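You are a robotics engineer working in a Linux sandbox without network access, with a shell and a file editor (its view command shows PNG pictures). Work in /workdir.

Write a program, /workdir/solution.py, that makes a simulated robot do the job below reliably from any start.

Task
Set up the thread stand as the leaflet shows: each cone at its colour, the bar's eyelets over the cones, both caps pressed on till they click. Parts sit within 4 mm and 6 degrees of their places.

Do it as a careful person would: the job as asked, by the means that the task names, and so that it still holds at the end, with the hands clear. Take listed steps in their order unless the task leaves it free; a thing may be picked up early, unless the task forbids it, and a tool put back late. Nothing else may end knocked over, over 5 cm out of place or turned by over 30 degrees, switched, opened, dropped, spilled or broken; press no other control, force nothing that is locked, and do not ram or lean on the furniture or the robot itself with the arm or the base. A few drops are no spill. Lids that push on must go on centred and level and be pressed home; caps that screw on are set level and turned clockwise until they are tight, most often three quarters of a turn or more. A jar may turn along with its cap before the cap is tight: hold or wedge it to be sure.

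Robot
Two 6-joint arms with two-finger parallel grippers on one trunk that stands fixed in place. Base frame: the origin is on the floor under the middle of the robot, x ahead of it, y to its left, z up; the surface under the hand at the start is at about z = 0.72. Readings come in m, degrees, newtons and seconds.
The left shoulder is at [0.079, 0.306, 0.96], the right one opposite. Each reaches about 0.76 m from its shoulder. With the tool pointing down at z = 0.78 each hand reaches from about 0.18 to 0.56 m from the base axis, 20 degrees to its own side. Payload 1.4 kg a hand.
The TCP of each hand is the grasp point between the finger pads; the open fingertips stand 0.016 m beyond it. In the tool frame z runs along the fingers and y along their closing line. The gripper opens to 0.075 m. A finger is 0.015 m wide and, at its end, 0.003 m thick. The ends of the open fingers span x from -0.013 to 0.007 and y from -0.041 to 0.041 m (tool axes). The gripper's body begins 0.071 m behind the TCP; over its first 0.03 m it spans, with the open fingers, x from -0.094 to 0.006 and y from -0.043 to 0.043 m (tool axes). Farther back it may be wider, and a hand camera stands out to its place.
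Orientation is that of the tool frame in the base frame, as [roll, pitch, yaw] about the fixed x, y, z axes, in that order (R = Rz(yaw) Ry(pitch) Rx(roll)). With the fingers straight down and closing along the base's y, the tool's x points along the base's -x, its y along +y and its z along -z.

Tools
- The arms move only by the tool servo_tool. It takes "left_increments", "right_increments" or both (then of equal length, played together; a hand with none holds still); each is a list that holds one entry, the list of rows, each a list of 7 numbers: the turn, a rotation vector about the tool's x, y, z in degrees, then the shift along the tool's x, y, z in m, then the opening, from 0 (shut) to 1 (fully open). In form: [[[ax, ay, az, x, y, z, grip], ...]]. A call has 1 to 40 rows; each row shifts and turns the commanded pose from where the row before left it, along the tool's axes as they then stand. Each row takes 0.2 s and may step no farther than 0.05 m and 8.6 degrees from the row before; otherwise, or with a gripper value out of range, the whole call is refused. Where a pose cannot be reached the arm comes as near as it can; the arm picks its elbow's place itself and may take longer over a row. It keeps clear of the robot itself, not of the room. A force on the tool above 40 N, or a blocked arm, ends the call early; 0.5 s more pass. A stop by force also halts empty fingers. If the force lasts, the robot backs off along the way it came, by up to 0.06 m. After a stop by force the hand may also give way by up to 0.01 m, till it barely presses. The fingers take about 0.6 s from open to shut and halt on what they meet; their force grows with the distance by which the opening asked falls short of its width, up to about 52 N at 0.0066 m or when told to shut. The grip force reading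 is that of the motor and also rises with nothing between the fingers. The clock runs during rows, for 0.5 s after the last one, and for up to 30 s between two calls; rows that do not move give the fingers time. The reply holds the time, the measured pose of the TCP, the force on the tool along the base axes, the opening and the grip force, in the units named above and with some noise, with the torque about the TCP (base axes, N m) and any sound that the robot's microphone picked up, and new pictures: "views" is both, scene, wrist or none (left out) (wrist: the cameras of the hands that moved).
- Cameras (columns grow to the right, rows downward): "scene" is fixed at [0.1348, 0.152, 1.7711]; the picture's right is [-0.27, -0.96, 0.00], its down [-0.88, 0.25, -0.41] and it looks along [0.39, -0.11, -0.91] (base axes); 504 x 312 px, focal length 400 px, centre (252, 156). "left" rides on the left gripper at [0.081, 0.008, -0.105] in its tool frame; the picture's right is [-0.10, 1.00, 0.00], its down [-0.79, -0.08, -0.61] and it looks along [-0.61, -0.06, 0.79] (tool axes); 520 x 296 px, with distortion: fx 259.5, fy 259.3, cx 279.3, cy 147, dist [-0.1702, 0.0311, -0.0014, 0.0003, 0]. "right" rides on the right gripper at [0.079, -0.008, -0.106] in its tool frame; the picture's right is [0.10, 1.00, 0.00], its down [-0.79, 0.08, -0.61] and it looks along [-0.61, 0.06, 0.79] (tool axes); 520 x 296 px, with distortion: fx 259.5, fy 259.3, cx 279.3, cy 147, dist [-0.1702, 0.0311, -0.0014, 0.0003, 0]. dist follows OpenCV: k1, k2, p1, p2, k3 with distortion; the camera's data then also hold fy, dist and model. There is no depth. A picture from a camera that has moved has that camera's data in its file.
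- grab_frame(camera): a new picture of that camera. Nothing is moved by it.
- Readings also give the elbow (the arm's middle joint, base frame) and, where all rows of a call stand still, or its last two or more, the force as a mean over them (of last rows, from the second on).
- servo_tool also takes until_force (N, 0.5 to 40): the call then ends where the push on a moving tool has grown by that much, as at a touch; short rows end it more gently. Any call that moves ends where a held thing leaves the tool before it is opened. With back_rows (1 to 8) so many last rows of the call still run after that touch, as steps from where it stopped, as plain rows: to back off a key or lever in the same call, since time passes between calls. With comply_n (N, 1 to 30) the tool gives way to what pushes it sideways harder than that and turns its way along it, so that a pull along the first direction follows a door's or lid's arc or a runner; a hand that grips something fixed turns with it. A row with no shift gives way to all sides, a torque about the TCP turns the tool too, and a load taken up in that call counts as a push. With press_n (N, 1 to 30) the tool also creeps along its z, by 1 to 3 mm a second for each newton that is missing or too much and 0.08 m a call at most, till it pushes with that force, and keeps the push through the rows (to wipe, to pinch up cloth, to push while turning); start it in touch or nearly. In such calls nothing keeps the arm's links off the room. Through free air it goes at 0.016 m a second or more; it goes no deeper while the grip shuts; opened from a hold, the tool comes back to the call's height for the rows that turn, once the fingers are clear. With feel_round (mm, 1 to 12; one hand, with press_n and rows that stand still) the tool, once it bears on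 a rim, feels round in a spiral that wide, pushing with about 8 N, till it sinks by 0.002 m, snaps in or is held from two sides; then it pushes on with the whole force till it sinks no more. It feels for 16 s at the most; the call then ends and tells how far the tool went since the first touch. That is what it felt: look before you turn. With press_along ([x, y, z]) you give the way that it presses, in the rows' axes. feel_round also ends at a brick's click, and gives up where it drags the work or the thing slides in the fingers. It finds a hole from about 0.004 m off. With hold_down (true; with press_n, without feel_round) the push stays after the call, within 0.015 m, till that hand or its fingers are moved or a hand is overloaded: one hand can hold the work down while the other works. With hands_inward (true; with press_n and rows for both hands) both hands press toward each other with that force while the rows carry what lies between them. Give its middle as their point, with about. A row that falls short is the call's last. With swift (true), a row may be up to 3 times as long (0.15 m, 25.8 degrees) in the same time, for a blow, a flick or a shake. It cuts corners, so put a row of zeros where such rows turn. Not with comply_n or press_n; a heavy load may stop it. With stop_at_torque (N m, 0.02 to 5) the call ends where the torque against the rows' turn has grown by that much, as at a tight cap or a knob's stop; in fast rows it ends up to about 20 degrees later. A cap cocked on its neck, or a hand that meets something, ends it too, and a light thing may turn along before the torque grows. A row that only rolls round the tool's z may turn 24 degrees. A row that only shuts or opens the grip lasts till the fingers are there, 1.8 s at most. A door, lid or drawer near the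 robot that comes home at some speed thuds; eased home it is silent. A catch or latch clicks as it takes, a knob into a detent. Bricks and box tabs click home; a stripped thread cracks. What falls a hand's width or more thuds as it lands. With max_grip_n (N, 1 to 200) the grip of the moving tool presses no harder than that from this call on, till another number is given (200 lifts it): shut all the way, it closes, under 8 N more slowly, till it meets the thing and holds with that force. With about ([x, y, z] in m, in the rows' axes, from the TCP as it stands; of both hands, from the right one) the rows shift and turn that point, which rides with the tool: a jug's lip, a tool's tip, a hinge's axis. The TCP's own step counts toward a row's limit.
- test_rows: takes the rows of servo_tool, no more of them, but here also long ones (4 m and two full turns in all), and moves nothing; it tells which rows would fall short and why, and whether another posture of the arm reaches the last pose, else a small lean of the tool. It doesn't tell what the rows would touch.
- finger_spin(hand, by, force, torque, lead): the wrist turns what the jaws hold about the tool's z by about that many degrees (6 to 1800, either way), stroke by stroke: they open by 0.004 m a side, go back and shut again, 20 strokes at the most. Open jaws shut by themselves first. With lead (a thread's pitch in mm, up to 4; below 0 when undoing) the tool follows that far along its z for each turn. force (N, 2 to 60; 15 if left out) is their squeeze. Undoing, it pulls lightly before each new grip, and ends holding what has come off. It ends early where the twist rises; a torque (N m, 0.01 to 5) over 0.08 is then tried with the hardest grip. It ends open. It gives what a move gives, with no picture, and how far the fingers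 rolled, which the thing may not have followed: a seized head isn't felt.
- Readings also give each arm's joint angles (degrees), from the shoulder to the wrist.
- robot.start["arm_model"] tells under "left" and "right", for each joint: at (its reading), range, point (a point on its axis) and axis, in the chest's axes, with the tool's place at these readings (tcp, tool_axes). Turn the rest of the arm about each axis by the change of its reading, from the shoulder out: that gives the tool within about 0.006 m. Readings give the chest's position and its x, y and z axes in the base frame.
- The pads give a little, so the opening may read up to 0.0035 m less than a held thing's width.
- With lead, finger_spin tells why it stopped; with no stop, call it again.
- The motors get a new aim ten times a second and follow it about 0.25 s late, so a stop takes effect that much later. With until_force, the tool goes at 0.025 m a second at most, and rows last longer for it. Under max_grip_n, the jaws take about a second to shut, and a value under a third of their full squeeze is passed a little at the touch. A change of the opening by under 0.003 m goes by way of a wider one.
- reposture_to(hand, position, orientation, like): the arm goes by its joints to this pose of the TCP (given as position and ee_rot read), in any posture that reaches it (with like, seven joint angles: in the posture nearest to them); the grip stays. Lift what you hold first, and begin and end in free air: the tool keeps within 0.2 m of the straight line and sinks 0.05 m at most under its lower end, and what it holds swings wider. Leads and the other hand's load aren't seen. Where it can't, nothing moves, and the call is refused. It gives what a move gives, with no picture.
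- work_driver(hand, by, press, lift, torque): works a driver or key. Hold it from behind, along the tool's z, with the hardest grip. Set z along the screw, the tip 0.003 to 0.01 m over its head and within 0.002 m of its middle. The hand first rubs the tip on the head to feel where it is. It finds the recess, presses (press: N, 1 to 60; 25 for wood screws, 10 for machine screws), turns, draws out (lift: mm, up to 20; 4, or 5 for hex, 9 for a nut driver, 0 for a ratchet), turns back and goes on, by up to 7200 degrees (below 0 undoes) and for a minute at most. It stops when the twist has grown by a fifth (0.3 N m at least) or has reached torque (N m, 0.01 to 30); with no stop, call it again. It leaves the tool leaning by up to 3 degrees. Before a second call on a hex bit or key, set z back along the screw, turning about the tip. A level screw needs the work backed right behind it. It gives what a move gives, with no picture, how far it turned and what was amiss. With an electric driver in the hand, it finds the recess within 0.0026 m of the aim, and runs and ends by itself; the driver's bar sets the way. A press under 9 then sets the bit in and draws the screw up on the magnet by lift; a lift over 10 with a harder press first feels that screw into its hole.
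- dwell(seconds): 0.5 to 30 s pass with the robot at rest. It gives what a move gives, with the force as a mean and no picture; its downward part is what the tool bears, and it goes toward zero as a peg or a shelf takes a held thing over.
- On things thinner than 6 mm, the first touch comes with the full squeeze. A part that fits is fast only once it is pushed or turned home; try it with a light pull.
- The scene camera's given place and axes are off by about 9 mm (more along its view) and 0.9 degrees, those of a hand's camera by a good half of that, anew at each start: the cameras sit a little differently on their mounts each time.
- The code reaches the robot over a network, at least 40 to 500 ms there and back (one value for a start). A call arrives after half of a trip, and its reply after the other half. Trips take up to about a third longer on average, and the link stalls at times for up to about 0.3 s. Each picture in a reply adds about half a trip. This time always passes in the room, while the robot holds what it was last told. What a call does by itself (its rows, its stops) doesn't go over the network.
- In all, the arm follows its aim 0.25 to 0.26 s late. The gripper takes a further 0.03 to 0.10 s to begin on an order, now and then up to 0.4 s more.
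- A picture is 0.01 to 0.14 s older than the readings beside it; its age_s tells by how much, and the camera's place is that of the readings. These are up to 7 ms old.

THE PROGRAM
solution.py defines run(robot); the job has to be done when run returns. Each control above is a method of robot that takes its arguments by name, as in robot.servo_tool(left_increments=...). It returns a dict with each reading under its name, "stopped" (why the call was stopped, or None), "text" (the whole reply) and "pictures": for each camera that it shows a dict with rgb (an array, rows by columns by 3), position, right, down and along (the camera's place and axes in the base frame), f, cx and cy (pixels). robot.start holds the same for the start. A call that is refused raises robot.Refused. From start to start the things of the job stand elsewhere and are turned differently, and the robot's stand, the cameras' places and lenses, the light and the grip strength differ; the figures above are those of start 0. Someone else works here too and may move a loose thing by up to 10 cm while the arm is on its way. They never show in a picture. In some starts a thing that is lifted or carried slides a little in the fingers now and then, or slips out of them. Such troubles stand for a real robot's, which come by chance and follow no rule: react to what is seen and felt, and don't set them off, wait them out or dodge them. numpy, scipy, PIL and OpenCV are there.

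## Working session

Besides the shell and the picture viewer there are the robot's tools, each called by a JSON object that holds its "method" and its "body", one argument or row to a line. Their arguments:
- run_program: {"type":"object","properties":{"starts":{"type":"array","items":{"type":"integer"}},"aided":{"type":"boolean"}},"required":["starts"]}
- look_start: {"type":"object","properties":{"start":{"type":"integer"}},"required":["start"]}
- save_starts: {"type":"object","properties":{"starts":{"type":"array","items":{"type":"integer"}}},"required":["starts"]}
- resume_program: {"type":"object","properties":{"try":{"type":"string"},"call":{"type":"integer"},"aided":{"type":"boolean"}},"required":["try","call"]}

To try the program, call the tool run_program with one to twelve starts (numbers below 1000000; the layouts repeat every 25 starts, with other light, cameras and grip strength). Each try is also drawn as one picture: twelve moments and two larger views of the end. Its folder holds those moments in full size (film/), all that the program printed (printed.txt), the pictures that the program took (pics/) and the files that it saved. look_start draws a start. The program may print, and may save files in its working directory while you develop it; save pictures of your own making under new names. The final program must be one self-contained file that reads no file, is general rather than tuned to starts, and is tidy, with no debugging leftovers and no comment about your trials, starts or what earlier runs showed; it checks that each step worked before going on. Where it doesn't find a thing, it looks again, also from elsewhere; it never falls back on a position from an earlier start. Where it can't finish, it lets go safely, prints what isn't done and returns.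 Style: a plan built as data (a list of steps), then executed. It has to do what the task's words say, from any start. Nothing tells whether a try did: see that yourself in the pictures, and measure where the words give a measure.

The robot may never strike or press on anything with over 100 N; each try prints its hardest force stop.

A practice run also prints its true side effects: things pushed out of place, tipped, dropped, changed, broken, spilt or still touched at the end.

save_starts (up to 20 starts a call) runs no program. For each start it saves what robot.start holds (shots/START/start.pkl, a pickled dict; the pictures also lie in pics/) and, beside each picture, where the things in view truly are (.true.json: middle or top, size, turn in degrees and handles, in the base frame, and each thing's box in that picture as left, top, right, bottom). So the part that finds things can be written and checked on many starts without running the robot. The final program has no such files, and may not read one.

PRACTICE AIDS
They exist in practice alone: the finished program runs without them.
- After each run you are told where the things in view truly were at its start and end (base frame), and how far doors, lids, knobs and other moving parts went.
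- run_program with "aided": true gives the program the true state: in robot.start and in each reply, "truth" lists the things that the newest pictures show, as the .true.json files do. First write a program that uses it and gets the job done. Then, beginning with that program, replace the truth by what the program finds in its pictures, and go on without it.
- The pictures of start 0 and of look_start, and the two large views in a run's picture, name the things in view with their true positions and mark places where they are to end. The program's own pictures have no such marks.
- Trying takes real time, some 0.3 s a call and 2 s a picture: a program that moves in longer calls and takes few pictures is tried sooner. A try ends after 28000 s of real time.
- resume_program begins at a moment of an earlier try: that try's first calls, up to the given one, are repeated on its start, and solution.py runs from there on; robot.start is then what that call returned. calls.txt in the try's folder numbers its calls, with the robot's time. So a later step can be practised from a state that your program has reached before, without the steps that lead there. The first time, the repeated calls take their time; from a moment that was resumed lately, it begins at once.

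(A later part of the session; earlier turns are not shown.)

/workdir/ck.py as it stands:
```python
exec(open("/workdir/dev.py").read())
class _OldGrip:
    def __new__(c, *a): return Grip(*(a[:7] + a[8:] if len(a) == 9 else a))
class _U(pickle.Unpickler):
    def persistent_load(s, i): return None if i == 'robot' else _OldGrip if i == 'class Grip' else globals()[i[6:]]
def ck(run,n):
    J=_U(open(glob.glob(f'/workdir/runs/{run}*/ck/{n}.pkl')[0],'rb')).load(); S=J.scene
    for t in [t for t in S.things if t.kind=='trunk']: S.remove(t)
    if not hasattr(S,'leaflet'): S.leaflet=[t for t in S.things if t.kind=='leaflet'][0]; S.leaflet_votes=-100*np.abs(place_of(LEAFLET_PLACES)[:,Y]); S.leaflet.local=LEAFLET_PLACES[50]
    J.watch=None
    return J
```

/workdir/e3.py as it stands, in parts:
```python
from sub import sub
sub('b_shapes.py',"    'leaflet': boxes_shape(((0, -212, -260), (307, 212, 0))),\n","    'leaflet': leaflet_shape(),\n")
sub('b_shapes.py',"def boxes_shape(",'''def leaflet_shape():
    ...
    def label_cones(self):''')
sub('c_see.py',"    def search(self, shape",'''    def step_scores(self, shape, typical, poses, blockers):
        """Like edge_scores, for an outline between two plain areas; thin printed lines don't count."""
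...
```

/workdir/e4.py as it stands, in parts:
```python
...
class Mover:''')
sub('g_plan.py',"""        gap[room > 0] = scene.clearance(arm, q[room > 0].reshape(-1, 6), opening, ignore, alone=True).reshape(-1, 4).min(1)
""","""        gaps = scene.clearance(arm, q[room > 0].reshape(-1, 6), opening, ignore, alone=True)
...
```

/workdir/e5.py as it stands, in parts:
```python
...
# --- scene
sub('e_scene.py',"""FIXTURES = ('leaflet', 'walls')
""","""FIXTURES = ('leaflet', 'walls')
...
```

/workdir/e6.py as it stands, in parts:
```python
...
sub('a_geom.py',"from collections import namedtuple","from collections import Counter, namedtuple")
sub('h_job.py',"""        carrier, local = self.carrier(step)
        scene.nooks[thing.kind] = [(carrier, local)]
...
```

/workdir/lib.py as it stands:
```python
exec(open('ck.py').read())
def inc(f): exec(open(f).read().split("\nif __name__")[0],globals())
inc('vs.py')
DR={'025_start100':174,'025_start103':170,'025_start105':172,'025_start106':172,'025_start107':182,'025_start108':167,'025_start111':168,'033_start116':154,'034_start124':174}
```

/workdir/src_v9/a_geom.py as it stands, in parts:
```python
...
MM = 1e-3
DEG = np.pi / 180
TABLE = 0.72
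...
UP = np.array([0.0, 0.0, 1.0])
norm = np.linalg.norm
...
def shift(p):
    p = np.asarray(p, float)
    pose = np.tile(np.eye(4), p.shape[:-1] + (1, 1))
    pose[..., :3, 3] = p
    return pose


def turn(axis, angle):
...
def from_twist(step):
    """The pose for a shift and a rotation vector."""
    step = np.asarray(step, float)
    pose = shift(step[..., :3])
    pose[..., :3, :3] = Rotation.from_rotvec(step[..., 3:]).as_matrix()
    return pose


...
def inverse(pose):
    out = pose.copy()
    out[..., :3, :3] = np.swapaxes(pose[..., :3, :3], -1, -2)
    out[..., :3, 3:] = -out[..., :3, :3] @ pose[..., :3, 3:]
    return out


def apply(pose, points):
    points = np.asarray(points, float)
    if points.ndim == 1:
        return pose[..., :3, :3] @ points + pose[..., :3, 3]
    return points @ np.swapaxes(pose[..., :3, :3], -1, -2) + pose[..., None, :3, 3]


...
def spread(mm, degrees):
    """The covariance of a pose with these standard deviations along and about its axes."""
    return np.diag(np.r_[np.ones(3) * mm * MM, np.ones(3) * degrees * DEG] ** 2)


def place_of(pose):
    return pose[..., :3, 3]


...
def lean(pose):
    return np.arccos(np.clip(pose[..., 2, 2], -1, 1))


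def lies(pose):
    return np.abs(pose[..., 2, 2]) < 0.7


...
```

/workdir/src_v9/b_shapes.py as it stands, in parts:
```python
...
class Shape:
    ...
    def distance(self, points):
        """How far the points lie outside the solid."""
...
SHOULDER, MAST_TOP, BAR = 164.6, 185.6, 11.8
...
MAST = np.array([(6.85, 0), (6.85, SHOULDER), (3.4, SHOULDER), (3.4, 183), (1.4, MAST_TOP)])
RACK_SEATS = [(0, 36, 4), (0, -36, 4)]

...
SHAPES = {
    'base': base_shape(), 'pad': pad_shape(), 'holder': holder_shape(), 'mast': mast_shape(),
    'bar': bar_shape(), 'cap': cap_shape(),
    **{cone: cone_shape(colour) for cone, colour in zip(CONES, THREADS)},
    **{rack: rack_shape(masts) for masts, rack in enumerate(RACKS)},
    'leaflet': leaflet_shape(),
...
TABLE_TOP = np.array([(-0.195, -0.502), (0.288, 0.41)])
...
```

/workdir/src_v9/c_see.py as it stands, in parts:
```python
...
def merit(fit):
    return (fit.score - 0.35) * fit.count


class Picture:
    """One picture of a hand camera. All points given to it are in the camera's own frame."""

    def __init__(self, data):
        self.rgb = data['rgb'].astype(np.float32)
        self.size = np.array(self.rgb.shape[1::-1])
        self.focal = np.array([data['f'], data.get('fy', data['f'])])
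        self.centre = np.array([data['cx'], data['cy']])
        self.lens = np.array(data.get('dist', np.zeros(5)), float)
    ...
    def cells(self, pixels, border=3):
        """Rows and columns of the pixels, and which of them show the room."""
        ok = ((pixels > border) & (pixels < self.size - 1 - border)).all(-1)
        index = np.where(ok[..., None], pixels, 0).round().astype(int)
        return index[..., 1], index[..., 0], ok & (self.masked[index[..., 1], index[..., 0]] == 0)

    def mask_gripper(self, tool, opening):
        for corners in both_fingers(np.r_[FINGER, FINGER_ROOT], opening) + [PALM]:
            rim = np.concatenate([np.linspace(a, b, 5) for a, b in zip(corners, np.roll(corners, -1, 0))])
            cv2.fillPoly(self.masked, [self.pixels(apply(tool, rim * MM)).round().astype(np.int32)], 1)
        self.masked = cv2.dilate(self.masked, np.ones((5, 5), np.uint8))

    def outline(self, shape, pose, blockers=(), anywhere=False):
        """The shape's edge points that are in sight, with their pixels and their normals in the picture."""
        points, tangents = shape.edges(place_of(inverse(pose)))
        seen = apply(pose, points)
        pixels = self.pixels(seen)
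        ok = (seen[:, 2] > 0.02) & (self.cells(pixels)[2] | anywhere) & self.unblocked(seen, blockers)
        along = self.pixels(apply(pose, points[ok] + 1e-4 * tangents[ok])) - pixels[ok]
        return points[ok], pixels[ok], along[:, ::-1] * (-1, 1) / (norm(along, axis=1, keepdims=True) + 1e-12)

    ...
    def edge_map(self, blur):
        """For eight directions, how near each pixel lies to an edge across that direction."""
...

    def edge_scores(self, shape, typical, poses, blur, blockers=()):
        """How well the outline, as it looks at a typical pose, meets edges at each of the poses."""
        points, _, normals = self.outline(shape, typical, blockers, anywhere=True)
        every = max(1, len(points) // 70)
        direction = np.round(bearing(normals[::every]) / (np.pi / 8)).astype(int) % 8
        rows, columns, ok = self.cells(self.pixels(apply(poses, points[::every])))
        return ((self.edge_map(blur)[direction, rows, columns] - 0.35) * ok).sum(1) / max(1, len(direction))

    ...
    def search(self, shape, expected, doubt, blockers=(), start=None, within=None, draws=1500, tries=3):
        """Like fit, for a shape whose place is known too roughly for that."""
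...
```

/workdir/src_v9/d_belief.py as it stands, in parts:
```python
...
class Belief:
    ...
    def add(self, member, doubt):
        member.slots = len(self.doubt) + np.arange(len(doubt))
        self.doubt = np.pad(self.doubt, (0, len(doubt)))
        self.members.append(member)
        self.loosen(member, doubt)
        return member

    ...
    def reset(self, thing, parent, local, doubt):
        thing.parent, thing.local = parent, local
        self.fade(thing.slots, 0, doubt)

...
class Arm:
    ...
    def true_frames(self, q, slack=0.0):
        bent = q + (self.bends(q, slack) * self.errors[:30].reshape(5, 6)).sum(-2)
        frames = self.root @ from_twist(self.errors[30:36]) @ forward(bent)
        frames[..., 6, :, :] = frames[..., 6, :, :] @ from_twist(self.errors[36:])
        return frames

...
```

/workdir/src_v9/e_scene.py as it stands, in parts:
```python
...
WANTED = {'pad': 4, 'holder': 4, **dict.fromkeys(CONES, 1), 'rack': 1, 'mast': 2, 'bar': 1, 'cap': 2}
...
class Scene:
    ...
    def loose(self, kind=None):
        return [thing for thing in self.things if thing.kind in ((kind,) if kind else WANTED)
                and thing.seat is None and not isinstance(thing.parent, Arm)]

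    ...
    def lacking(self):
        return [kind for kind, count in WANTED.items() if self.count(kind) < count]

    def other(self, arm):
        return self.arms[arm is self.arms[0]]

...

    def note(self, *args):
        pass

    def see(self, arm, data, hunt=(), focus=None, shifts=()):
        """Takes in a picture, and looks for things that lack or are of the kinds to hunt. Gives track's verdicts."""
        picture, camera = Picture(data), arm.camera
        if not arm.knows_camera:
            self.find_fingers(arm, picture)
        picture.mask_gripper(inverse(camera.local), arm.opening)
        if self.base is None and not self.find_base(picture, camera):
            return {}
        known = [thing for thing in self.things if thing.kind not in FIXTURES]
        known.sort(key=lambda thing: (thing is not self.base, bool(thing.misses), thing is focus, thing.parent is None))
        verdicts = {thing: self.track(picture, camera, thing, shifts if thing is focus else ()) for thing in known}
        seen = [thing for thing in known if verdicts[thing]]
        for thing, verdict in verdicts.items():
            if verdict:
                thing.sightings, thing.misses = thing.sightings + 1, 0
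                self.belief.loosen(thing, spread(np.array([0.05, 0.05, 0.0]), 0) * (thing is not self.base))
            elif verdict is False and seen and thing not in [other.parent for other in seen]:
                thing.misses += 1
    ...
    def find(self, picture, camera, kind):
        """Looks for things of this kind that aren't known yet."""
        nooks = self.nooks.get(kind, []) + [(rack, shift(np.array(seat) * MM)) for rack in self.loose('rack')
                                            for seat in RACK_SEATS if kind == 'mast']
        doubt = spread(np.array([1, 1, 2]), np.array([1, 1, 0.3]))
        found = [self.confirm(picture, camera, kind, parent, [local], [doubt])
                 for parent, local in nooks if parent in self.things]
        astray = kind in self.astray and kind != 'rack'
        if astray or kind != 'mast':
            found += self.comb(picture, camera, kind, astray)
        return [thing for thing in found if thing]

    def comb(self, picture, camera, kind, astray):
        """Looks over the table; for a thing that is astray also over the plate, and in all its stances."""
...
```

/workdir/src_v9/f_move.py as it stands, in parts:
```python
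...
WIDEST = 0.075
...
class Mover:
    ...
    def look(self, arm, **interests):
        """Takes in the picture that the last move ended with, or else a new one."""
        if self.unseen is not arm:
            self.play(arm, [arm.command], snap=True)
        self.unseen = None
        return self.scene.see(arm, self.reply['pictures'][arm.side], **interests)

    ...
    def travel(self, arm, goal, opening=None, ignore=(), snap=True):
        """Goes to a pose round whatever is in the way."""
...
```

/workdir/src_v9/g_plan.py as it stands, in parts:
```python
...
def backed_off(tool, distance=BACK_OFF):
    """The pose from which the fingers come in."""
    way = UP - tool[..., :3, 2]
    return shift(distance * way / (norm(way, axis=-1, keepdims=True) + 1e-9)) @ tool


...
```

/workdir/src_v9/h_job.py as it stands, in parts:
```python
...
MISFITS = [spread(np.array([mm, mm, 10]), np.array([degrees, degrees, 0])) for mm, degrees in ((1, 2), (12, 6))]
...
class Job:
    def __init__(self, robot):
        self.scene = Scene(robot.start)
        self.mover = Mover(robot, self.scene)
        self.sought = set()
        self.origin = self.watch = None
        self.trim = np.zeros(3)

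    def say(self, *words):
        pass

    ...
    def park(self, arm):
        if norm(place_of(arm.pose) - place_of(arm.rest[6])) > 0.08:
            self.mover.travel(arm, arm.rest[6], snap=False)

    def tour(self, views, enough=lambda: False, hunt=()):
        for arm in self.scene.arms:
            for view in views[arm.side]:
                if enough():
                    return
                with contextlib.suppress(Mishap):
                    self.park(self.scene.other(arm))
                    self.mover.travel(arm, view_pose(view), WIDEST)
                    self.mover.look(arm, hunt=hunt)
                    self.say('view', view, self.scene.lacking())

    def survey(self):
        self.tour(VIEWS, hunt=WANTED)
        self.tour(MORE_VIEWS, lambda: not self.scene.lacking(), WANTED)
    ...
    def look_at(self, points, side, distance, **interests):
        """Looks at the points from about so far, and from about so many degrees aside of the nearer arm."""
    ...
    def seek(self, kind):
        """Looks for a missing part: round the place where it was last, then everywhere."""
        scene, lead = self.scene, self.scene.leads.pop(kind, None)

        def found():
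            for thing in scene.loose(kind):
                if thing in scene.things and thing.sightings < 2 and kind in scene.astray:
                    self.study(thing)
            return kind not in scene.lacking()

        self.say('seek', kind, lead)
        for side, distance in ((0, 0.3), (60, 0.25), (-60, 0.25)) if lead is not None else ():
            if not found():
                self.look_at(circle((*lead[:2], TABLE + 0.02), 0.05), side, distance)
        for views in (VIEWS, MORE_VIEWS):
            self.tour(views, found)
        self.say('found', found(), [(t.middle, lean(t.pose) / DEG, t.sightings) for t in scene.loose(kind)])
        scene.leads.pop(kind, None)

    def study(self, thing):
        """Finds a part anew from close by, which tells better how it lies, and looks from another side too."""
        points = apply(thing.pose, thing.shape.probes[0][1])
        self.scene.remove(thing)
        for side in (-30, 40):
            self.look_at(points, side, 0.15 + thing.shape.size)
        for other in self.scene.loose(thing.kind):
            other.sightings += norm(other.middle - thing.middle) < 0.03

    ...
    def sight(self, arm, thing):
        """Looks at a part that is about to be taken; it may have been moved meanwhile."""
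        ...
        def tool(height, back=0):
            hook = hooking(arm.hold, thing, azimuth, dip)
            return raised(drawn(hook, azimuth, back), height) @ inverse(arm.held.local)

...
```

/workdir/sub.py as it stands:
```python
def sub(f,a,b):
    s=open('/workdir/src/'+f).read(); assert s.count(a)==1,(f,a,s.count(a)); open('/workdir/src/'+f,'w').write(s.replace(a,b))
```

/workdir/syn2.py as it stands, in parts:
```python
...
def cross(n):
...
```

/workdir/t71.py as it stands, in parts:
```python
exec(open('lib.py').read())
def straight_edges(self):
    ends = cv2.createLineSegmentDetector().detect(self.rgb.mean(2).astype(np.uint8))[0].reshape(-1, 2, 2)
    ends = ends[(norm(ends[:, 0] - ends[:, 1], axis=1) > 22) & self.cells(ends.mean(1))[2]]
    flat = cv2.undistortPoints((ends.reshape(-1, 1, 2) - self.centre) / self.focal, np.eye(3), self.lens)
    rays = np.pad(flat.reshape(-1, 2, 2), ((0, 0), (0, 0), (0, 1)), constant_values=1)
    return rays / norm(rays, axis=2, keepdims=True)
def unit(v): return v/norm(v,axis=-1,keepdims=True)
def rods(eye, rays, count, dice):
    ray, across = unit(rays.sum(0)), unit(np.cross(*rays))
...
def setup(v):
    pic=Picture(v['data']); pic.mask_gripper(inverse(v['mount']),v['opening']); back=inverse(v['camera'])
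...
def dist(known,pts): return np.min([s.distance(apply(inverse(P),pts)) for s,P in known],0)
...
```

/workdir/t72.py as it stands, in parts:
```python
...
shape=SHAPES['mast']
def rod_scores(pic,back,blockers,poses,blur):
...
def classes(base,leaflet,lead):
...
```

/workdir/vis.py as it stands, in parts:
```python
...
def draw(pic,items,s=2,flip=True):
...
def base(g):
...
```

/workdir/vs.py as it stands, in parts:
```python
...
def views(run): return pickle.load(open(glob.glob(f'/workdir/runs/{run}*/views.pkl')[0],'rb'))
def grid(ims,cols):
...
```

```bash
cd /workdir && cat > t73.py <<'E'
exec(open('lib.py').read()); inc('t72.py')
def view_of(v):
    pic,back,known,bl=setup(v); return pic,back,[b for b in bl if b[0] is not SHAPES['leaflet']],known
def joint(W,P,blur):
    tc=np.array([rod_scores(w[0],w[1],w[2],P,blur) for w in W]); return tc[:,0]-0.35*tc[:,1]
def roomy(known,P):
    ax=apply(P,np.outer(np.linspace(0.008,0.16,7),UP)); return (dist(known,ax.reshape(-1,3)).reshape(-1,7).min(1)>0.004)&(ax[...,2].min(1)>TABLE+0.005)
def hunt(vs,lead):
    W=[view_of(v) for v in vs]; known=W[-1][3]; th={k:P for k,P,*_ in vs[-1]['things']}; dice=np.random.default_rng(0)
    C=classes(th['base'],th['leaflet'],lead); L=[]
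    for v,w in zip(vs,W):
        E=straight_edges(w[0])@v['camera'][:3,:3].T; E=E[E.mean(1)[:,2]<-0.2]
        if not len(E): continue
        P=np.concatenate([rods(place_of(v['camera']),rays,600,dice) for rays in np.r_[E,E[:,::-1]]])
        l=apply(inverse(th['base']),apply(P,shape.middle)); P=P[(abs(l[:,1]+0.04)<0.46)&(abs(l[:,0]-0.05)<0.24)]
        t,c=rod_scores(w[0],w[1],[],P,3); L.append(P[np.argsort(-(t-0.35*c))[:15000]])
    C['any']=np.concatenate(L); out={}
    for name,P in C.items():
        P=P[roomy(known,P)]; s=joint(W,P,3).sum(0)
        if name=='any':
            for size in (2,1,0.5):
                P=P[np.argsort(-s)[:150]]; st=dice.normal(size=(150,30,6))*size*np.array([1*MM,2*MM,4*MM,1*DEG,0.5*DEG,0]); st[:,0]=0
                P=(P[:,None]@shift(shape.middle)@from_twist(st.reshape(-1,6)).reshape(150,30,4,4)@shift(-shape.middle)).reshape(-1,4,4); P=P[roomy(known,P)]; s=joint(W,P,3).sum(0)
        out[name]=P[s.argmax()]
    return W,out
if __name__=='__main__':
  for run,n in DR.items():
    V=views(run); last=[v for v in V if v['n']<=n][-1]; th={k:P for k,P,*_ in last['things']}
    line=[l for l in open(glob.glob(f'runs/{run}/out.txt')[0]) if 'FORCED DROP mast' in l][0]; lead=apply(th['base'],np.array(line.split('[')[1].split(']')[0].split(),float)*MM)
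    t=time.time(); W,out=hunt([v for v in V if v['n']>n+2][:3],lead); print(run,'%.0fs'%(time.time()-t))
    old=[view_of(v) for v in V if v['n']<n-5 and not any(x[3] for x in v['things']) and len(v['things'])>10]
    for name,P in out.items():
        tc=np.array([rod_scores(w[0],w[1],w[2],P[None],3) for w in old])[...,0]; ok=tc[:,1]>=7; tn=np.array([rod_scores(w[0],w[1],w[2],P[None],3) for w in W])[...,0]
        print('   %-5s %.1f'%(name,joint(W,P[None],3).sum()),joint(W,P[None],3)[:,0].round(1),(apply(P,shape.middle)*1000).round(),'lean %.0f'%(lean(P)/DEG),'new %.2f old %.2f (%d)'%(tn[:,0].sum()/max(1,tn[:,1].sum()),tc[ok,0].sum()/max(1,tc[ok,1].sum()),ok.sum()))
E
python t73.py
```

```text
025_start100 25s
   up    5.3 [5.3 0.  0. ] [559. 129. 826.] lean 0 new 0.79 old 0.22 (14)
   leaf  4.4 [2.2 1.  1.1] [623. 111. 803.] lean 31 new 0.53 old 0.23 (18)
   any   20.5 [6.9 6.6 7. ] [586. -71. 734.] lean 89 new 0.83 old 0.52 (27)
025_start103 24s
   up    5.4 [2.9 2.5 0. ] [550. 252. 813.] lean 0 new 0.60 old 0.10 (10)
   leaf  1.7 [ 3.2 -0.7 -0.8] [583. 221. 804.] lean 30 new 0.42 old 0.39 (9)
   any   18.1 [6.5 5.7 6. ] [531.  56. 733.] lean 95 new 0.84 old 0.84 (8)
025_start105 23s
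   up    1.5 [1.5 0.  0. ] [496.  27. 826.] lean 0 new 0.48 old 0.18 (15)
   leaf  4.0 [4. 0. 0.] [585.  -1. 804.] lean 30 new 0.92 old 0.25 (18)
   any   10.4 [7.5 2.9 0. ] [388.  11. 734.] lean 90 new 0.96 old 0.49 (22)
025_start106 26s
   up    5.5 [2.4 2.6 0.5] [621. 202. 813.] lean 0 new 0.52 old 0.20 (7)
   leaf  5.0 [ 3.8 -0.3  1.5] [630. 182. 804.] lean 30 new 0.52 old 0.38 (11)
   any   17.7 [6.4 5.7 5.7] [583.  13. 733.] lean 92 new 0.84 old 0.75 (18)
025_start107 27s
   up    9.9 [6.3 0.  3.6] [593. 261. 813.] lean 0 new 0.80 old 0.09 (13)
   leaf  4.4 [ 4.2 -1.   1.2] [632. 223. 804.] lean 30 new 0.53 old 0.39 (12)
   any   17.3 [6.4 6.1 4.8] [582.  12. 731.] lean 91 new 0.78 old 0.77 (14)
025_start108 26s
   up    1.3 [ 0.1 -0.8  2. ] [599. 191. 813.] lean 0 new 0.40 old 0.16 (12)
   leaf  17.5 [6.5 6.7 4.3] [578. 164. 804.] lean 30 new 0.84 old 0.21 (15)
   any   20.7 [6.9 7.7 6.1] [582. 164. 811.] lean 153 new 0.89 old 0.14 (15)
025_start111 23s
   up    -0.1 [-0.1  0.   0. ] [578.  88. 813.] lean 0 new 0.35 old 0.30 (10)
   leaf  1.5 [ 0.8  1.  -0.4] [621.   6. 804.] lean 30 new 0.40 old 0.37 (15)
   any   12.7 [7.5 2.2 3. ] [458.  45. 738.] lean 90 new 0.63 old 0.40 (25)
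033_start116 19s
   up    4.6 [4.6 0.  0. ] [586. 222. 813.] lean 0 new 0.66 old 0.00 (0)
   leaf  4.8 [4.8 0.  0. ] [630. 217. 804.] lean 30 new 0.75 old 0.09 (1)
   any   22.9 [8.4 7.  7.6] [567.   2. 754.] lean 71 new 0.86 old 0.00 (0)
034_start124 11sTraceback (most recent call last):
  File "/workdir/t73.py", line 33, in <module>
    tc=np.array([rod_scores(w[0],w[1],w[2],P[None],3) for w in old])[...,0]; ok=tc[:,1]>=7; tn=np.array([rod_scores(w[0],w[1],w[2],P[None],3) for w in W])[...,0]
       ~~~~~~~~~~~~~~~~~~~~~~~~~~~~~~~~~~~~~~~~~~~~~~~~~~~~~~~~~~~~~^^^^^^^
IndexError: index 0 is out of bounds for axis 0 with size 0
```

```bash
cd /workdir && cat > t74.py <<'E'
exec(open('lib.py').read())
ims=[]
for run in ('031_start134','031_start124','031_start113'):
    V=views(run)[:10]
    for v in V[:2]+V[5:9]: ims.append(draw(Picture(v['data']),[],s=0.62,text='%s %d %s'%(run[-3:],v['n'],v['side'])))
grid(ims,6//2)
for run,n in DR.items():
    V=views(run); s=''
    for v in V:
        if v['n']>n and run<'03':
            d=[norm(place_of(v['camera'])-place_of(o['camera'])) for o in V[:10]]
            if min(d)<0.03: s+=' %d~%d(%.0f)'%(v['n'],np.argmin(d),min(d)*1000)
    print(run,s)
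E
python t74.py
```

```text
025_start100 
025_start103  221~0(4)
025_start105  191~0(6)
025_start106  208~0(5) 209~1(6) 210~2(3) 211~3(1) 212~4(1) 213~5(7) 240~0(6) 241~1(6) 242~2(2) 243~3(2) 244~4(1) 248~5(6) 259~0(4) 260~1(5) 261~2(2) 262~3(1) 263~4(1) 264~5(5) 275~0(4) 276~1(6) 277~2(1) 278~3(2) 279~4(2) 280~5(5)
025_start107 
025_start108 
025_start111 
033_start116 
034_start124 
```

View /workdir/v/a.png

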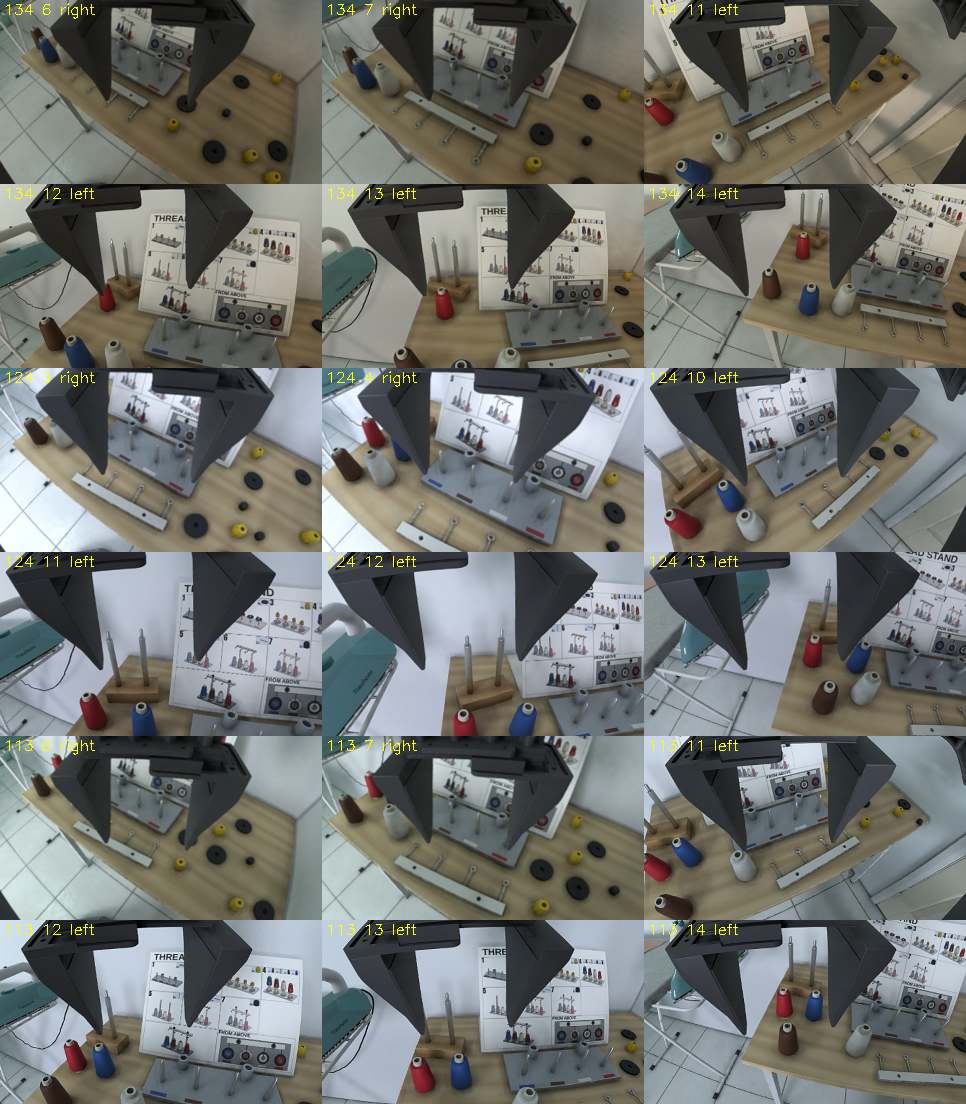

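```bash
cd /workdir && cat src/a_geom.py | sed -n 1,110p; sed -n 75,200p src/d_belief.py; cat sub.py
```

```text
"""Sets up the thread stand with two arms, by eye and by touch.

One Kalman filter holds the places of all things and the errors of both arms; it is fed by
fitting the outlines of the things to the hand cameras' pictures. The plan is a list of steps,
each of which brings one part to its seat and looks whether it sits there.
"""
import contextlib
import functools
import itertools
from collections import Counter, namedtuple

import cv2
import numpy as np
from scipy.spatial.transform import Rotation

MM = 1e-3
DEG = np.pi / 180
TABLE = 0.72
X, Y, Z = 0, 1, 2
UP = np.array([0.0, 0.0, 1.0])
norm = np.linalg.norm


# ---------------------------------------------------------------- poses (4 x 4, also in stacks)

def shift(p):
    p = np.asarray(p, float)
    pose = np.tile(np.eye(4), p.shape[:-1] + (1, 1))
    pose[..., :3, 3] = p
    return pose


def turn(axis, angle):
    angle = np.asarray(angle, float)
    pose = np.tile(np.eye(4), angle.shape + (1, 1))
    i, j = (axis + 1) % 3, (axis + 2) % 3
    pose[..., i, i] = pose[..., j, j] = np.cos(angle)
    pose[..., j, i] = np.sin(angle)
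    pose[..., i, j] = -np.sin(angle)
    return pose


def from_twist(step):
    """The pose for a shift and a rotation vector."""
    step = np.asarray(step, float)
    pose = shift(step[..., :3])
    pose[..., :3, :3] = Rotation.from_rotvec(step[..., 3:]).as_matrix()
    return pose


def to_twist(pose):
    return np.r_[pose[:3, 3], Rotation.from_matrix(pose[:3, :3]).as_rotvec()]


def inverse(pose):
    out = pose.copy()
    out[..., :3, :3] = np.swapaxes(pose[..., :3, :3], -1, -2)
    out[..., :3, 3:] = -out[..., :3, :3] @ pose[..., :3, 3:]
    return out


def apply(pose, points):
    points = np.asarray(points, float)
    if points.ndim == 1:
        return pose[..., :3, :3] @ points + pose[..., :3, 3]
    return points @ np.swapaxes(pose[..., :3, :3], -1, -2) + pose[..., None, :3, 3]


def adjoint(pose):
    """Carries a small twist from the pose's own axes to those of its parent."""
    out = np.zeros((6, 6))
    out[:3, :3] = out[3:, 3:] = pose[:3, :3]
    out[:3, 3:] = np.cross(pose[:3, 3], pose[:3, :3].T).T
    return out


def spread(mm, degrees):
    """The covariance of a pose with these standard deviations along and about its axes."""
    return np.diag(np.r_[np.ones(3) * mm * MM, np.ones(3) * degrees * DEG] ** 2)


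def place_of(pose):
    return pose[..., :3, 3]


def heading(pose):
    return np.arctan2(pose[..., 1, 0], pose[..., 0, 0])


def bearing(vector):
    return np.arctan2(vector[..., 1], vector[..., 0])


def wrapped(angle):
    return (angle + np.pi) % (2 * np.pi) - np.pi


def lean(pose):
    return np.arccos(np.clip(pose[..., 2, 2], -1, 1))


def lies(pose):
    return np.abs(pose[..., 2, 2]) < 0.7


def raised(pose, height):
    return shift(np.multiply.outer(height, UP)) @ pose


def circle(middle, radius):
    def absorb(self, origin, member, measured, weight, pull=np.zeros(6)):
        """Takes in a measured pose of the member, with its inverse covariance."""
        total = np.zeros(len(self.doubt))
        for _ in range(4):
            pose, slopes = self.relative(origin, member)
            off = to_twist(inverse(pose) @ measured) + slopes @ total
            linked = self.doubt @ slopes.T
            gain = linked @ np.linalg.inv(np.eye(6) + weight @ slopes @ linked)
            step = gain @ (weight @ off + pull) - total
            total += step
            for other in self.members:
                other.correct(step[other.slots])
            if np.abs(step).max() < 2e-3:
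                break
        self.doubt -= gain @ weight @ linked.T
        self.doubt = (self.doubt + self.doubt.T) / 2


class Thing:
    """Anything with a pose: a part, the stand, a camera."""

    def __init__(self, kind, parent, local):
        self.kind, self.parent, self.local = kind, parent, local
        self.seat = None
        self.sightings = self.misses = self.tries = 0

    @property
    def shape(self):
        return SHAPES[self.kind]

    @property
    def pose(self):
        return self.local if self.parent is None else self.parent.pose @ self.local

    @property
    def middle(self):
        return apply(self.pose, self.shape.middle)

    @staticmethod
    def own_slopes():
        return np.eye(6)

    def correct(self, step):
        self.local = self.local @ from_twist(step)


FRICTION = np.array([0.28, 0.8, 0.6, 0.6, 0.48, 0.33]) * DEG
PLAY = np.array([3.0, 0.8, 0.5, 0.2, 1.9, 1.1]) * 1e-3
JOINT_ZEROS = np.array([0, 0, -13.77, 13.79, -90, 0]) * DEG
USUAL = np.array([0, 35, 60, 50, 0, 0]) * DEG
REST = np.array([8, -12, 95, 82, 0, 0]) * DEG
DRIFT = np.array([0.06, 0.07, 0.1, 0.12, 0.1, 0.1]) * DEG
STRETCHED = 30 * DEG  # with the elbow bent less than this, the joints trail more and settle slowly
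FLEX = 0.08  # what share of a joint's strain bends the link beyond it


class Arm:
    """One arm: its readings, and the errors that lie between them and the fingers' true pose.

    The errors are, six of each: the joints' zeros, gains, sag and play, a drift that is
    forgotten as the arm moves, the pose of the arm's root and that of the fingers.
    """

    parent = None

    def __init__(self, side, start, belief):
        self.side, self.belief = side, belief
        model = start['arm_model'][side]
        self.root = shift(np.add(start['chest position'], (*model['point'][0][:2], model['point'][1][2])))
        self.errors = np.zeros(42)
        self.errors[18:24] = -PLAY
        widths = np.r_[[0.04] * 6, [0.008] * 6, [0.005] * 6, [0.0006] * 6, DRIFT]
        belief.add(self, np.diag(np.r_[widths ** 2, np.diag(spread(7, 1.2)), np.diag(spread(1.5, 0.4))]))
        self.slack, self.strain = np.zeros(6), np.zeros(6)
        self.q = self.joints_in(start)
        self.command = self.q.copy()
        self.opening = start[side + '_opening']
        self.lead = np.array([-FRICTION, FRICTION])
        self.grip = 1.0
        self.adrift = True
        self.held = self.hold = None
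        self.refresh()
        self.rest = self.true_frames(REST * (np.sign(self.root[1, 3]), 1, 1, 1, 1, 1))
        picture = start['pictures'][side]
        mount = shift(picture['position'])
        mount[:3, :3] = Rotation.from_matrix(np.c_[picture['right'], picture['down'], picture['along']]).as_matrix()
        self.camera = belief.add(Thing('camera', self, inverse(self.read_pose(start)) @ mount), spread(6, 0.6))

    def read_pose(self, reply):
        pose = shift(reply[self.side + '_position'])
        pose[:3, :3] = Rotation.from_euler('xyz', reply[self.side + '_ee_rot'], degrees=True).as_matrix()
        return pose

    def joints_in(self, reply):
        """The joint angles, made finer than they are read by way of the tool's position."""
        q = np.radians(reply[self.side + '_joint angles'])[[0, 1, 3, 4, 5, 6]] + JOINT_ZEROS
        q = q * (-1, 1, 1, 1, -1, -1) if self.side == 'left' else q
        frames = forward(q)
        off = to_twist(inverse(self.root @ frames[6]) @ self.read_pose(reply)) * (7, 7, 7, 1, 1, 1)
        slopes = jacobian(frames) * np.c_[[7, 7, 7, 1, 1, 1]]
        return q + np.linalg.solve(slopes.T @ slopes + np.eye(6), slopes.T @ off)

    @staticmethod
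    def bends(q, slack):
        return np.stack(np.broadcast_arrays(1.0, q - USUAL, weight_torques(forward(q)), slack, 1.0), -2)

    def true_frames(self, q, slack=0.0):
        bent = q + (self.bends(q, slack) * self.errors[:30].reshape(5, 6)).sum(-2)
        frames = self.root @ from_twist(self.errors[30:36]) @ forward(bent)
        frames[..., 6, :, :] = frames[..., 6, :, :] @ from_twist(self.errors[36:])
        return frames

    def joints_for(self, pose, slack=0.0):
        """The readings at which the fingers truly stand at the pose, and how far inside their limits."""
        root, fingers = self.root @ from_twist(self.errors[30:36]), from_twist(self.errors[36:])
        bent = backward(inverse(root) @ pose @ inverse(fingers))
        q = bent
        for _ in range(2):
            q = bent - (self.bends(q, slack) * self.errors[:30].reshape(5, 6)).sum(-2)
        room = np.minimum(q - LIMITS[0], LIMITS[1] - q).min(-1)
        return q, np.where(bent[..., 2] > 0, room, -1.0)

    def refresh(self):
        self.frames = self.true_frames(self.q - FLEX * self.strain, self.slack)
        self.pose = self.frames[6]

def sub(f,a,b):
    s=open('/workdir/src/'+f).read(); assert s.count(a)==1,(f,a,s.count(a)); open('/workdir/src/'+f,'w').write(s.replace(a,b))
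```

```bash
cd /workdir && cat > src/e_zfallen.py <<'E'


# ---------------------------------------------------------------- finding a fallen mast

# Bare steel has no colour of its own, and many edges in the room look like a mast's. So a fallen mast is sought
# among the edges that an earlier picture from the same place doesn't have.
Shot = namedtuple('Shot', 'arm q slack data')
Change = namedtuple('Change', 'picture camera earlier_picture earlier_camera')
STATIONS = np.r_[np.linspace(6, 158, 12), 169, 175, 181]  # along the mast, in mm


def change_since(scene, shot, data):
    """Pairs an earlier shot with the arm's new picture, in which the known parts are masked."""
    arm, picture = shot.arm, Picture(data)
    for thing in scene.things:
        if thing.kind in WANTED:
            picture.mask(apply(inverse(arm.camera.pose) @ thing.pose, thing.shape.skin))
    picture.mask_gripper(inverse(arm.camera.local), arm.opening)
    return Change(picture, arm.camera.pose, Picture(shot.data), arm.true_frames(shot.q, shot.slack)[6] @ arm.camera.local)


def flank_edges(picture, poses, blur):
    """For each station of masts at these poses: how strong the weaker of its two edges is, and if both are in sight."""
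    axis = apply(poses, np.outer(STATIONS, UP) * MM)
    aside = unit(np.cross(poses[:, None, :3, Z], axis)) * np.interp(STATIONS, *MAST.T[::-1])[:, None] * MM
    pixels = picture.pixels(np.array([axis + aside, axis - aside]))
    rows, columns, ok = picture.cells(pixels)
    return picture.edge_map(blur)[direction_of(pixels[0] - pixels[1]), rows, columns].min(0), ok.all(0)


def novelty(change, poses):
    """How much of a mast has appeared at each of the poses."""
    now, shown = flank_edges(change.picture, inverse(change.camera) @ poses, 3)
    before, _ = flank_edges(change.earlier_picture, inverse(change.earlier_camera) @ poses, 5)
    return ((now - before - 0.1) * shown).sum(1)


def masts_along(eye, rays, dice):
    """Poses of masts that run along the edge between two rays, with their lower end on the table or the plate."""
    ray, across = unit(rays.sum(0)), unit(np.cross(*rays))
    slope, along, aside, level = dice.uniform((-1.3, 0.01, -0.007, 0), (1.3, 0.165, 0.007, 0.02), (800, 4)).T[..., None]
    axis = np.cos(slope) * unit(rays[1] - rays[0]) + np.sin(slope) * ray
    height = TABLE + level + along * axis[:, Z:] - MAST_TOP * MM * np.minimum(axis[:, Z:], 0)
    poses = shift(eye + (height - eye[Z]) / ray[Z] * ray + aside * across - along * axis)
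    poses[:, :3, :3] = np.stack(np.broadcast_arrays(across, np.cross(axis, across), axis), 2)
    return poses


def can_rest(scene, poses):
    """Which of the poses of a mast are over the table, inside nothing, and not on its pin."""
    axes = apply(poses, np.outer(STATIONS[::2], UP) * MM)
    middles = apply(inverse(scene.base.pose), axes.mean(1))[:, :2]
    return ((scene.distance(axes, within=0.01).min(1) > 2 * MM) & (axes[..., Z].min(1) > TABLE) & (lean(poses) < 125 * DEG)
            & ((TABLE_TOP[0] < middles) & (middles < TABLE_TOP[1])).all(1))


def fallen_mast(scene, changes):
    """The pose of the mast that has appeared in the pictures, or None."""
    dice, poses, middle = np.random.default_rng(3), np.zeros((0, 4, 4)), shift(SHAPES['mast'].middle)
    for change in changes:
        edges = change.picture.straight_edges() @ change.camera[:3, :3].T
        edges = edges[edges[..., Z].mean(1) < -0.2]
        guesses = np.reshape([masts_along(place_of(change.camera), rays, dice) for rays in (*edges, *edges[:, ::-1])],
                             (-1, 4, 4))
        poses = np.r_[poses, guesses[np.argsort(-novelty(change, guesses))[:3000]]]
    for size in (3, 2, 1, 0.5, 0):
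        poses = poses[can_rest(scene, poses)]
        if not len(poses):
            return None
        scores = sum(novelty(change, poses) for change in changes)
        steps = dice.multivariate_normal(np.zeros(6), spread(np.array([1, 1, 3]), np.array([1, 1, 0])), 40) * size
        best, poses = poses[scores.argmax()], poses[np.argsort(-scores)[:100], None] @ middle
        poses = (poses @ from_twist(np.r_[np.zeros((1, 6)), steps]) @ inverse(middle)).reshape(-1, 4, 4)
    scene.note('fallen', best, scores.max(), [novelty(change, best[None])[0] for change in changes])
    return best if scores.max() > 3 else None
E
python - <<'E'
from sub import sub
sub('a_geom.py','''def bearing(vector):''','''def unit(vector):
    return vector / (norm(vector, axis=-1, keepdims=True) + 1e-12)


def bearing(vector):''')
sub('g_plan.py','''    way = UP - tool[..., :3, 2]
    return shift(distance * way / (norm(way, axis=-1, keepdims=True) + 1e-9)) @ tool''','''    return shift(distance * unit(UP - tool[..., :3, 2])) @ tool''')
sub('c_see.py','''along[:, ::-1] * (-1, 1) / (norm(along, axis=1, keepdims=True) + 1e-12)''','''unit(along[:, ::-1] * (-1, 1))''')
sub('c_see.py','''class Picture:''','''def direction_of(normals):
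    """The nearest of the eight directions that edges are sorted by."""
    return np.round(bearing(normals) / (np.pi / 8)).astype(int) % 8


class Picture:''')
sub('c_see.py','''np.round(bearing(normals[::every]) / (np.pi / 8)).astype(int) % 8''','''direction_of(normals[::every])''')
sub('c_see.py','''    def mask_gripper(''','''    def mask(self, points):
        cv2.fillConvexPoly(self.masked, cv2.convexHull(self.pixels(points).round().astype(np.int32)), 1)

    def mask_gripper(''')
sub('c_see.py','''    def edge_scores(''','''    def straight_edges(self):
        """For each long straight edge, the rays through its two ends."""
        ends = cv2.createLineSegmentDetector().detect(self.rgb.mean(2).astype(np.uint8))[0].reshape(-1, 2, 2)
        flat = cv2.undistortPoints((ends.reshape(-1, 1, 2) - self.centre) / self.focal, np.eye(3), self.lens)
        rays = unit(np.insert(flat.reshape(-1, 2, 2), Z, 1, 2))
        return rays[(norm(ends[:, 0] - ends[:, 1], axis=1) > 18) & self.cells(ends.mean(1))[2]]

    def edge_scores(''')
sub('e_scene.py','''        astray = kind in self.astray and kind != 'rack'
        if astray or kind != 'mast':
            found += self.comb(picture, camera, kind, astray)
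''','''        if kind != 'mast':
            found += self.comb(picture, camera, kind, kind in self.astray and kind != 'rack')
''')
sub('e_scene.py','''    def note(self''','''    def orient(self, picture, camera, mast):
        """Turns a lying mast end for end if the picture shows its pin at the other end."""
        pose, doubt = inverse(camera.pose) @ mast.pose, spread(np.array([1.5, 1.5, 12]), np.array([1, 1, 0]))
        blockers = self.blockers(camera, mast.shape, pose, mast)
        kept, turned = (picture.search(mast.shape, way, doubt, blockers) for way in (pose, pose @ END_FOR_END))
        self.note('orient', mast.pose, merit(kept), merit(turned))
        if merit(turned) > merit(kept) + 3:
            self.belief.reset(mast, None, camera.pose @ turned.pose, doubt)

    def note(self''')
sub('e_scene.py','''        known.sort(''','''        if focus in self.loose('mast') and lies(focus.pose):
            self.orient(picture, camera, focus)
        known.sort(''')
sub('b_shapes.py','''RACK_SEATS =''','''END_FOR_END = shift(MAST_TOP * MM * UP) @ turn(X, np.pi)
RACK_SEATS =''')
sub('h_job.py','''        self.sought = set()
''','''        self.sought, self.shots = set(), []
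''')
sub('h_job.py','''                    self.say('view', view, self.scene.lacking())
''','''                    self.say('view', view, self.scene.lacking())
                    if hunt:
                        self.shots.append(Shot(arm, arm.q, arm.slack, self.mover.reply['pictures'][arm.side]))
''')
sub('h_job.py','''        self.say('seek', kind, lead)
''','''        self.say('seek', kind, lead)
        if kind == 'mast':
            self.retrace()
''')
sub('h_job.py','''    def study(self''','''    def retrace(self):
        """Takes the first pictures anew; where a mast has appeared in them, looks at it from close by."""
        scene, changes = self.scene, []
        for shot in self.shots:
            arm = shot.arm
            with contextlib.suppress(Mishap):
                self.park(scene.other(arm))
                self.mover.travel(arm, arm.true_frames(shot.q)[6], WIDEST)
                self.mover.look(arm)
                changes.append(change_since(scene, shot, self.mover.reply['pictures'][arm.side]))
        pose = fallen_mast(scene, changes) if 'mast' in scene.lacking() else None
        if pose is not None:
            mast = scene.add('mast', None, pose, spread(np.array([2, 2, 6]), np.array([1.5, 1.5, 0])))
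            mast.sightings = 2
            for side in (-30, 40):
                self.look_at(apply(pose, np.outer(STATIONS, UP) * MM), side, 0.24, focus=mast, shifts=MISFITS)

    def study(self''')
E
grep -n "self.slack\b" src/d_belief.py; sed -n 200,240p src/d_belief.py; python build.py final
```

```text
148:        self.slack, self.strain = np.zeros(6), np.zeros(6)
198:        self.frames = self.true_frames(self.q - FLEX * self.strain, self.slack)
204:        return np.concatenate([joints * row for row in self.bends(self.q, self.slack)] + [root, np.eye(6)], 1)
217:            self.slack, last = np.clip(self.slack + (stop - last) / PLAY, -1, 1), stop
221:        self.slack = np.where(strain, np.sign(strain), np.clip(self.slack + (q - last) / PLAY, -1, 1))

    def own_slopes(self):
        joints = jacobian(self.frames)
        root = adjoint(inverse(self.pose) @ self.root @ from_twist(self.errors[30:36]))
        return np.concatenate([joints * row for row in self.bends(self.q, self.slack)] + [root, np.eye(6)], 1)

    def correct(self, step):
        self.errors += step
        self.refresh()

    def follow(self, reply, commands=()):
        """Takes in the readings after these commands: on which side of its play each joint lies, and
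        its strain, which is its lag beyond what friction explains."""
        q, motor, last = self.joints_in(reply), self.q, self.q
        for command in commands:
            motor = np.clip(motor, command - FRICTION, command + FRICTION)
            stop = np.where(np.abs(motor - q) > 0.35 * DEG, motor, last)
            self.slack, last = np.clip(self.slack + (stop - last) / PLAY, -1, 1), stop
        lag = commands[-1] - q if len(commands) else np.zeros(6)
        bound = 2.5 * FRICTION * (1 + (STRETCHED / 1.5 / max(q[2], LIMITS[0, 2])) ** 4)
        strain = lag - np.clip(lag, -bound, bound)
        self.slack = np.where(strain, np.sign(strain), np.clip(self.slack + (q - last) / PLAY, -1, 1))
        way = norm(q - self.q) + 10 * norm(strain - self.strain)
        keep = np.exp(-(way + 0.01 * (way > 0.1 * DEG)) / 0.4)
        self.errors[24:30] *= keep
        drift = np.diag(DRIFT ** 2 + (2 * FLEX * norm(strain)) ** 2)
        self.belief.fade(self.slots[24:30], keep, drift * (1 - keep ** 2))
        self.q, self.strain, self.opening = q, strain, reply[self.side + '_opening']
        self.refresh()

used once: []
long: [(1353, 122), (1387, 123)]
```

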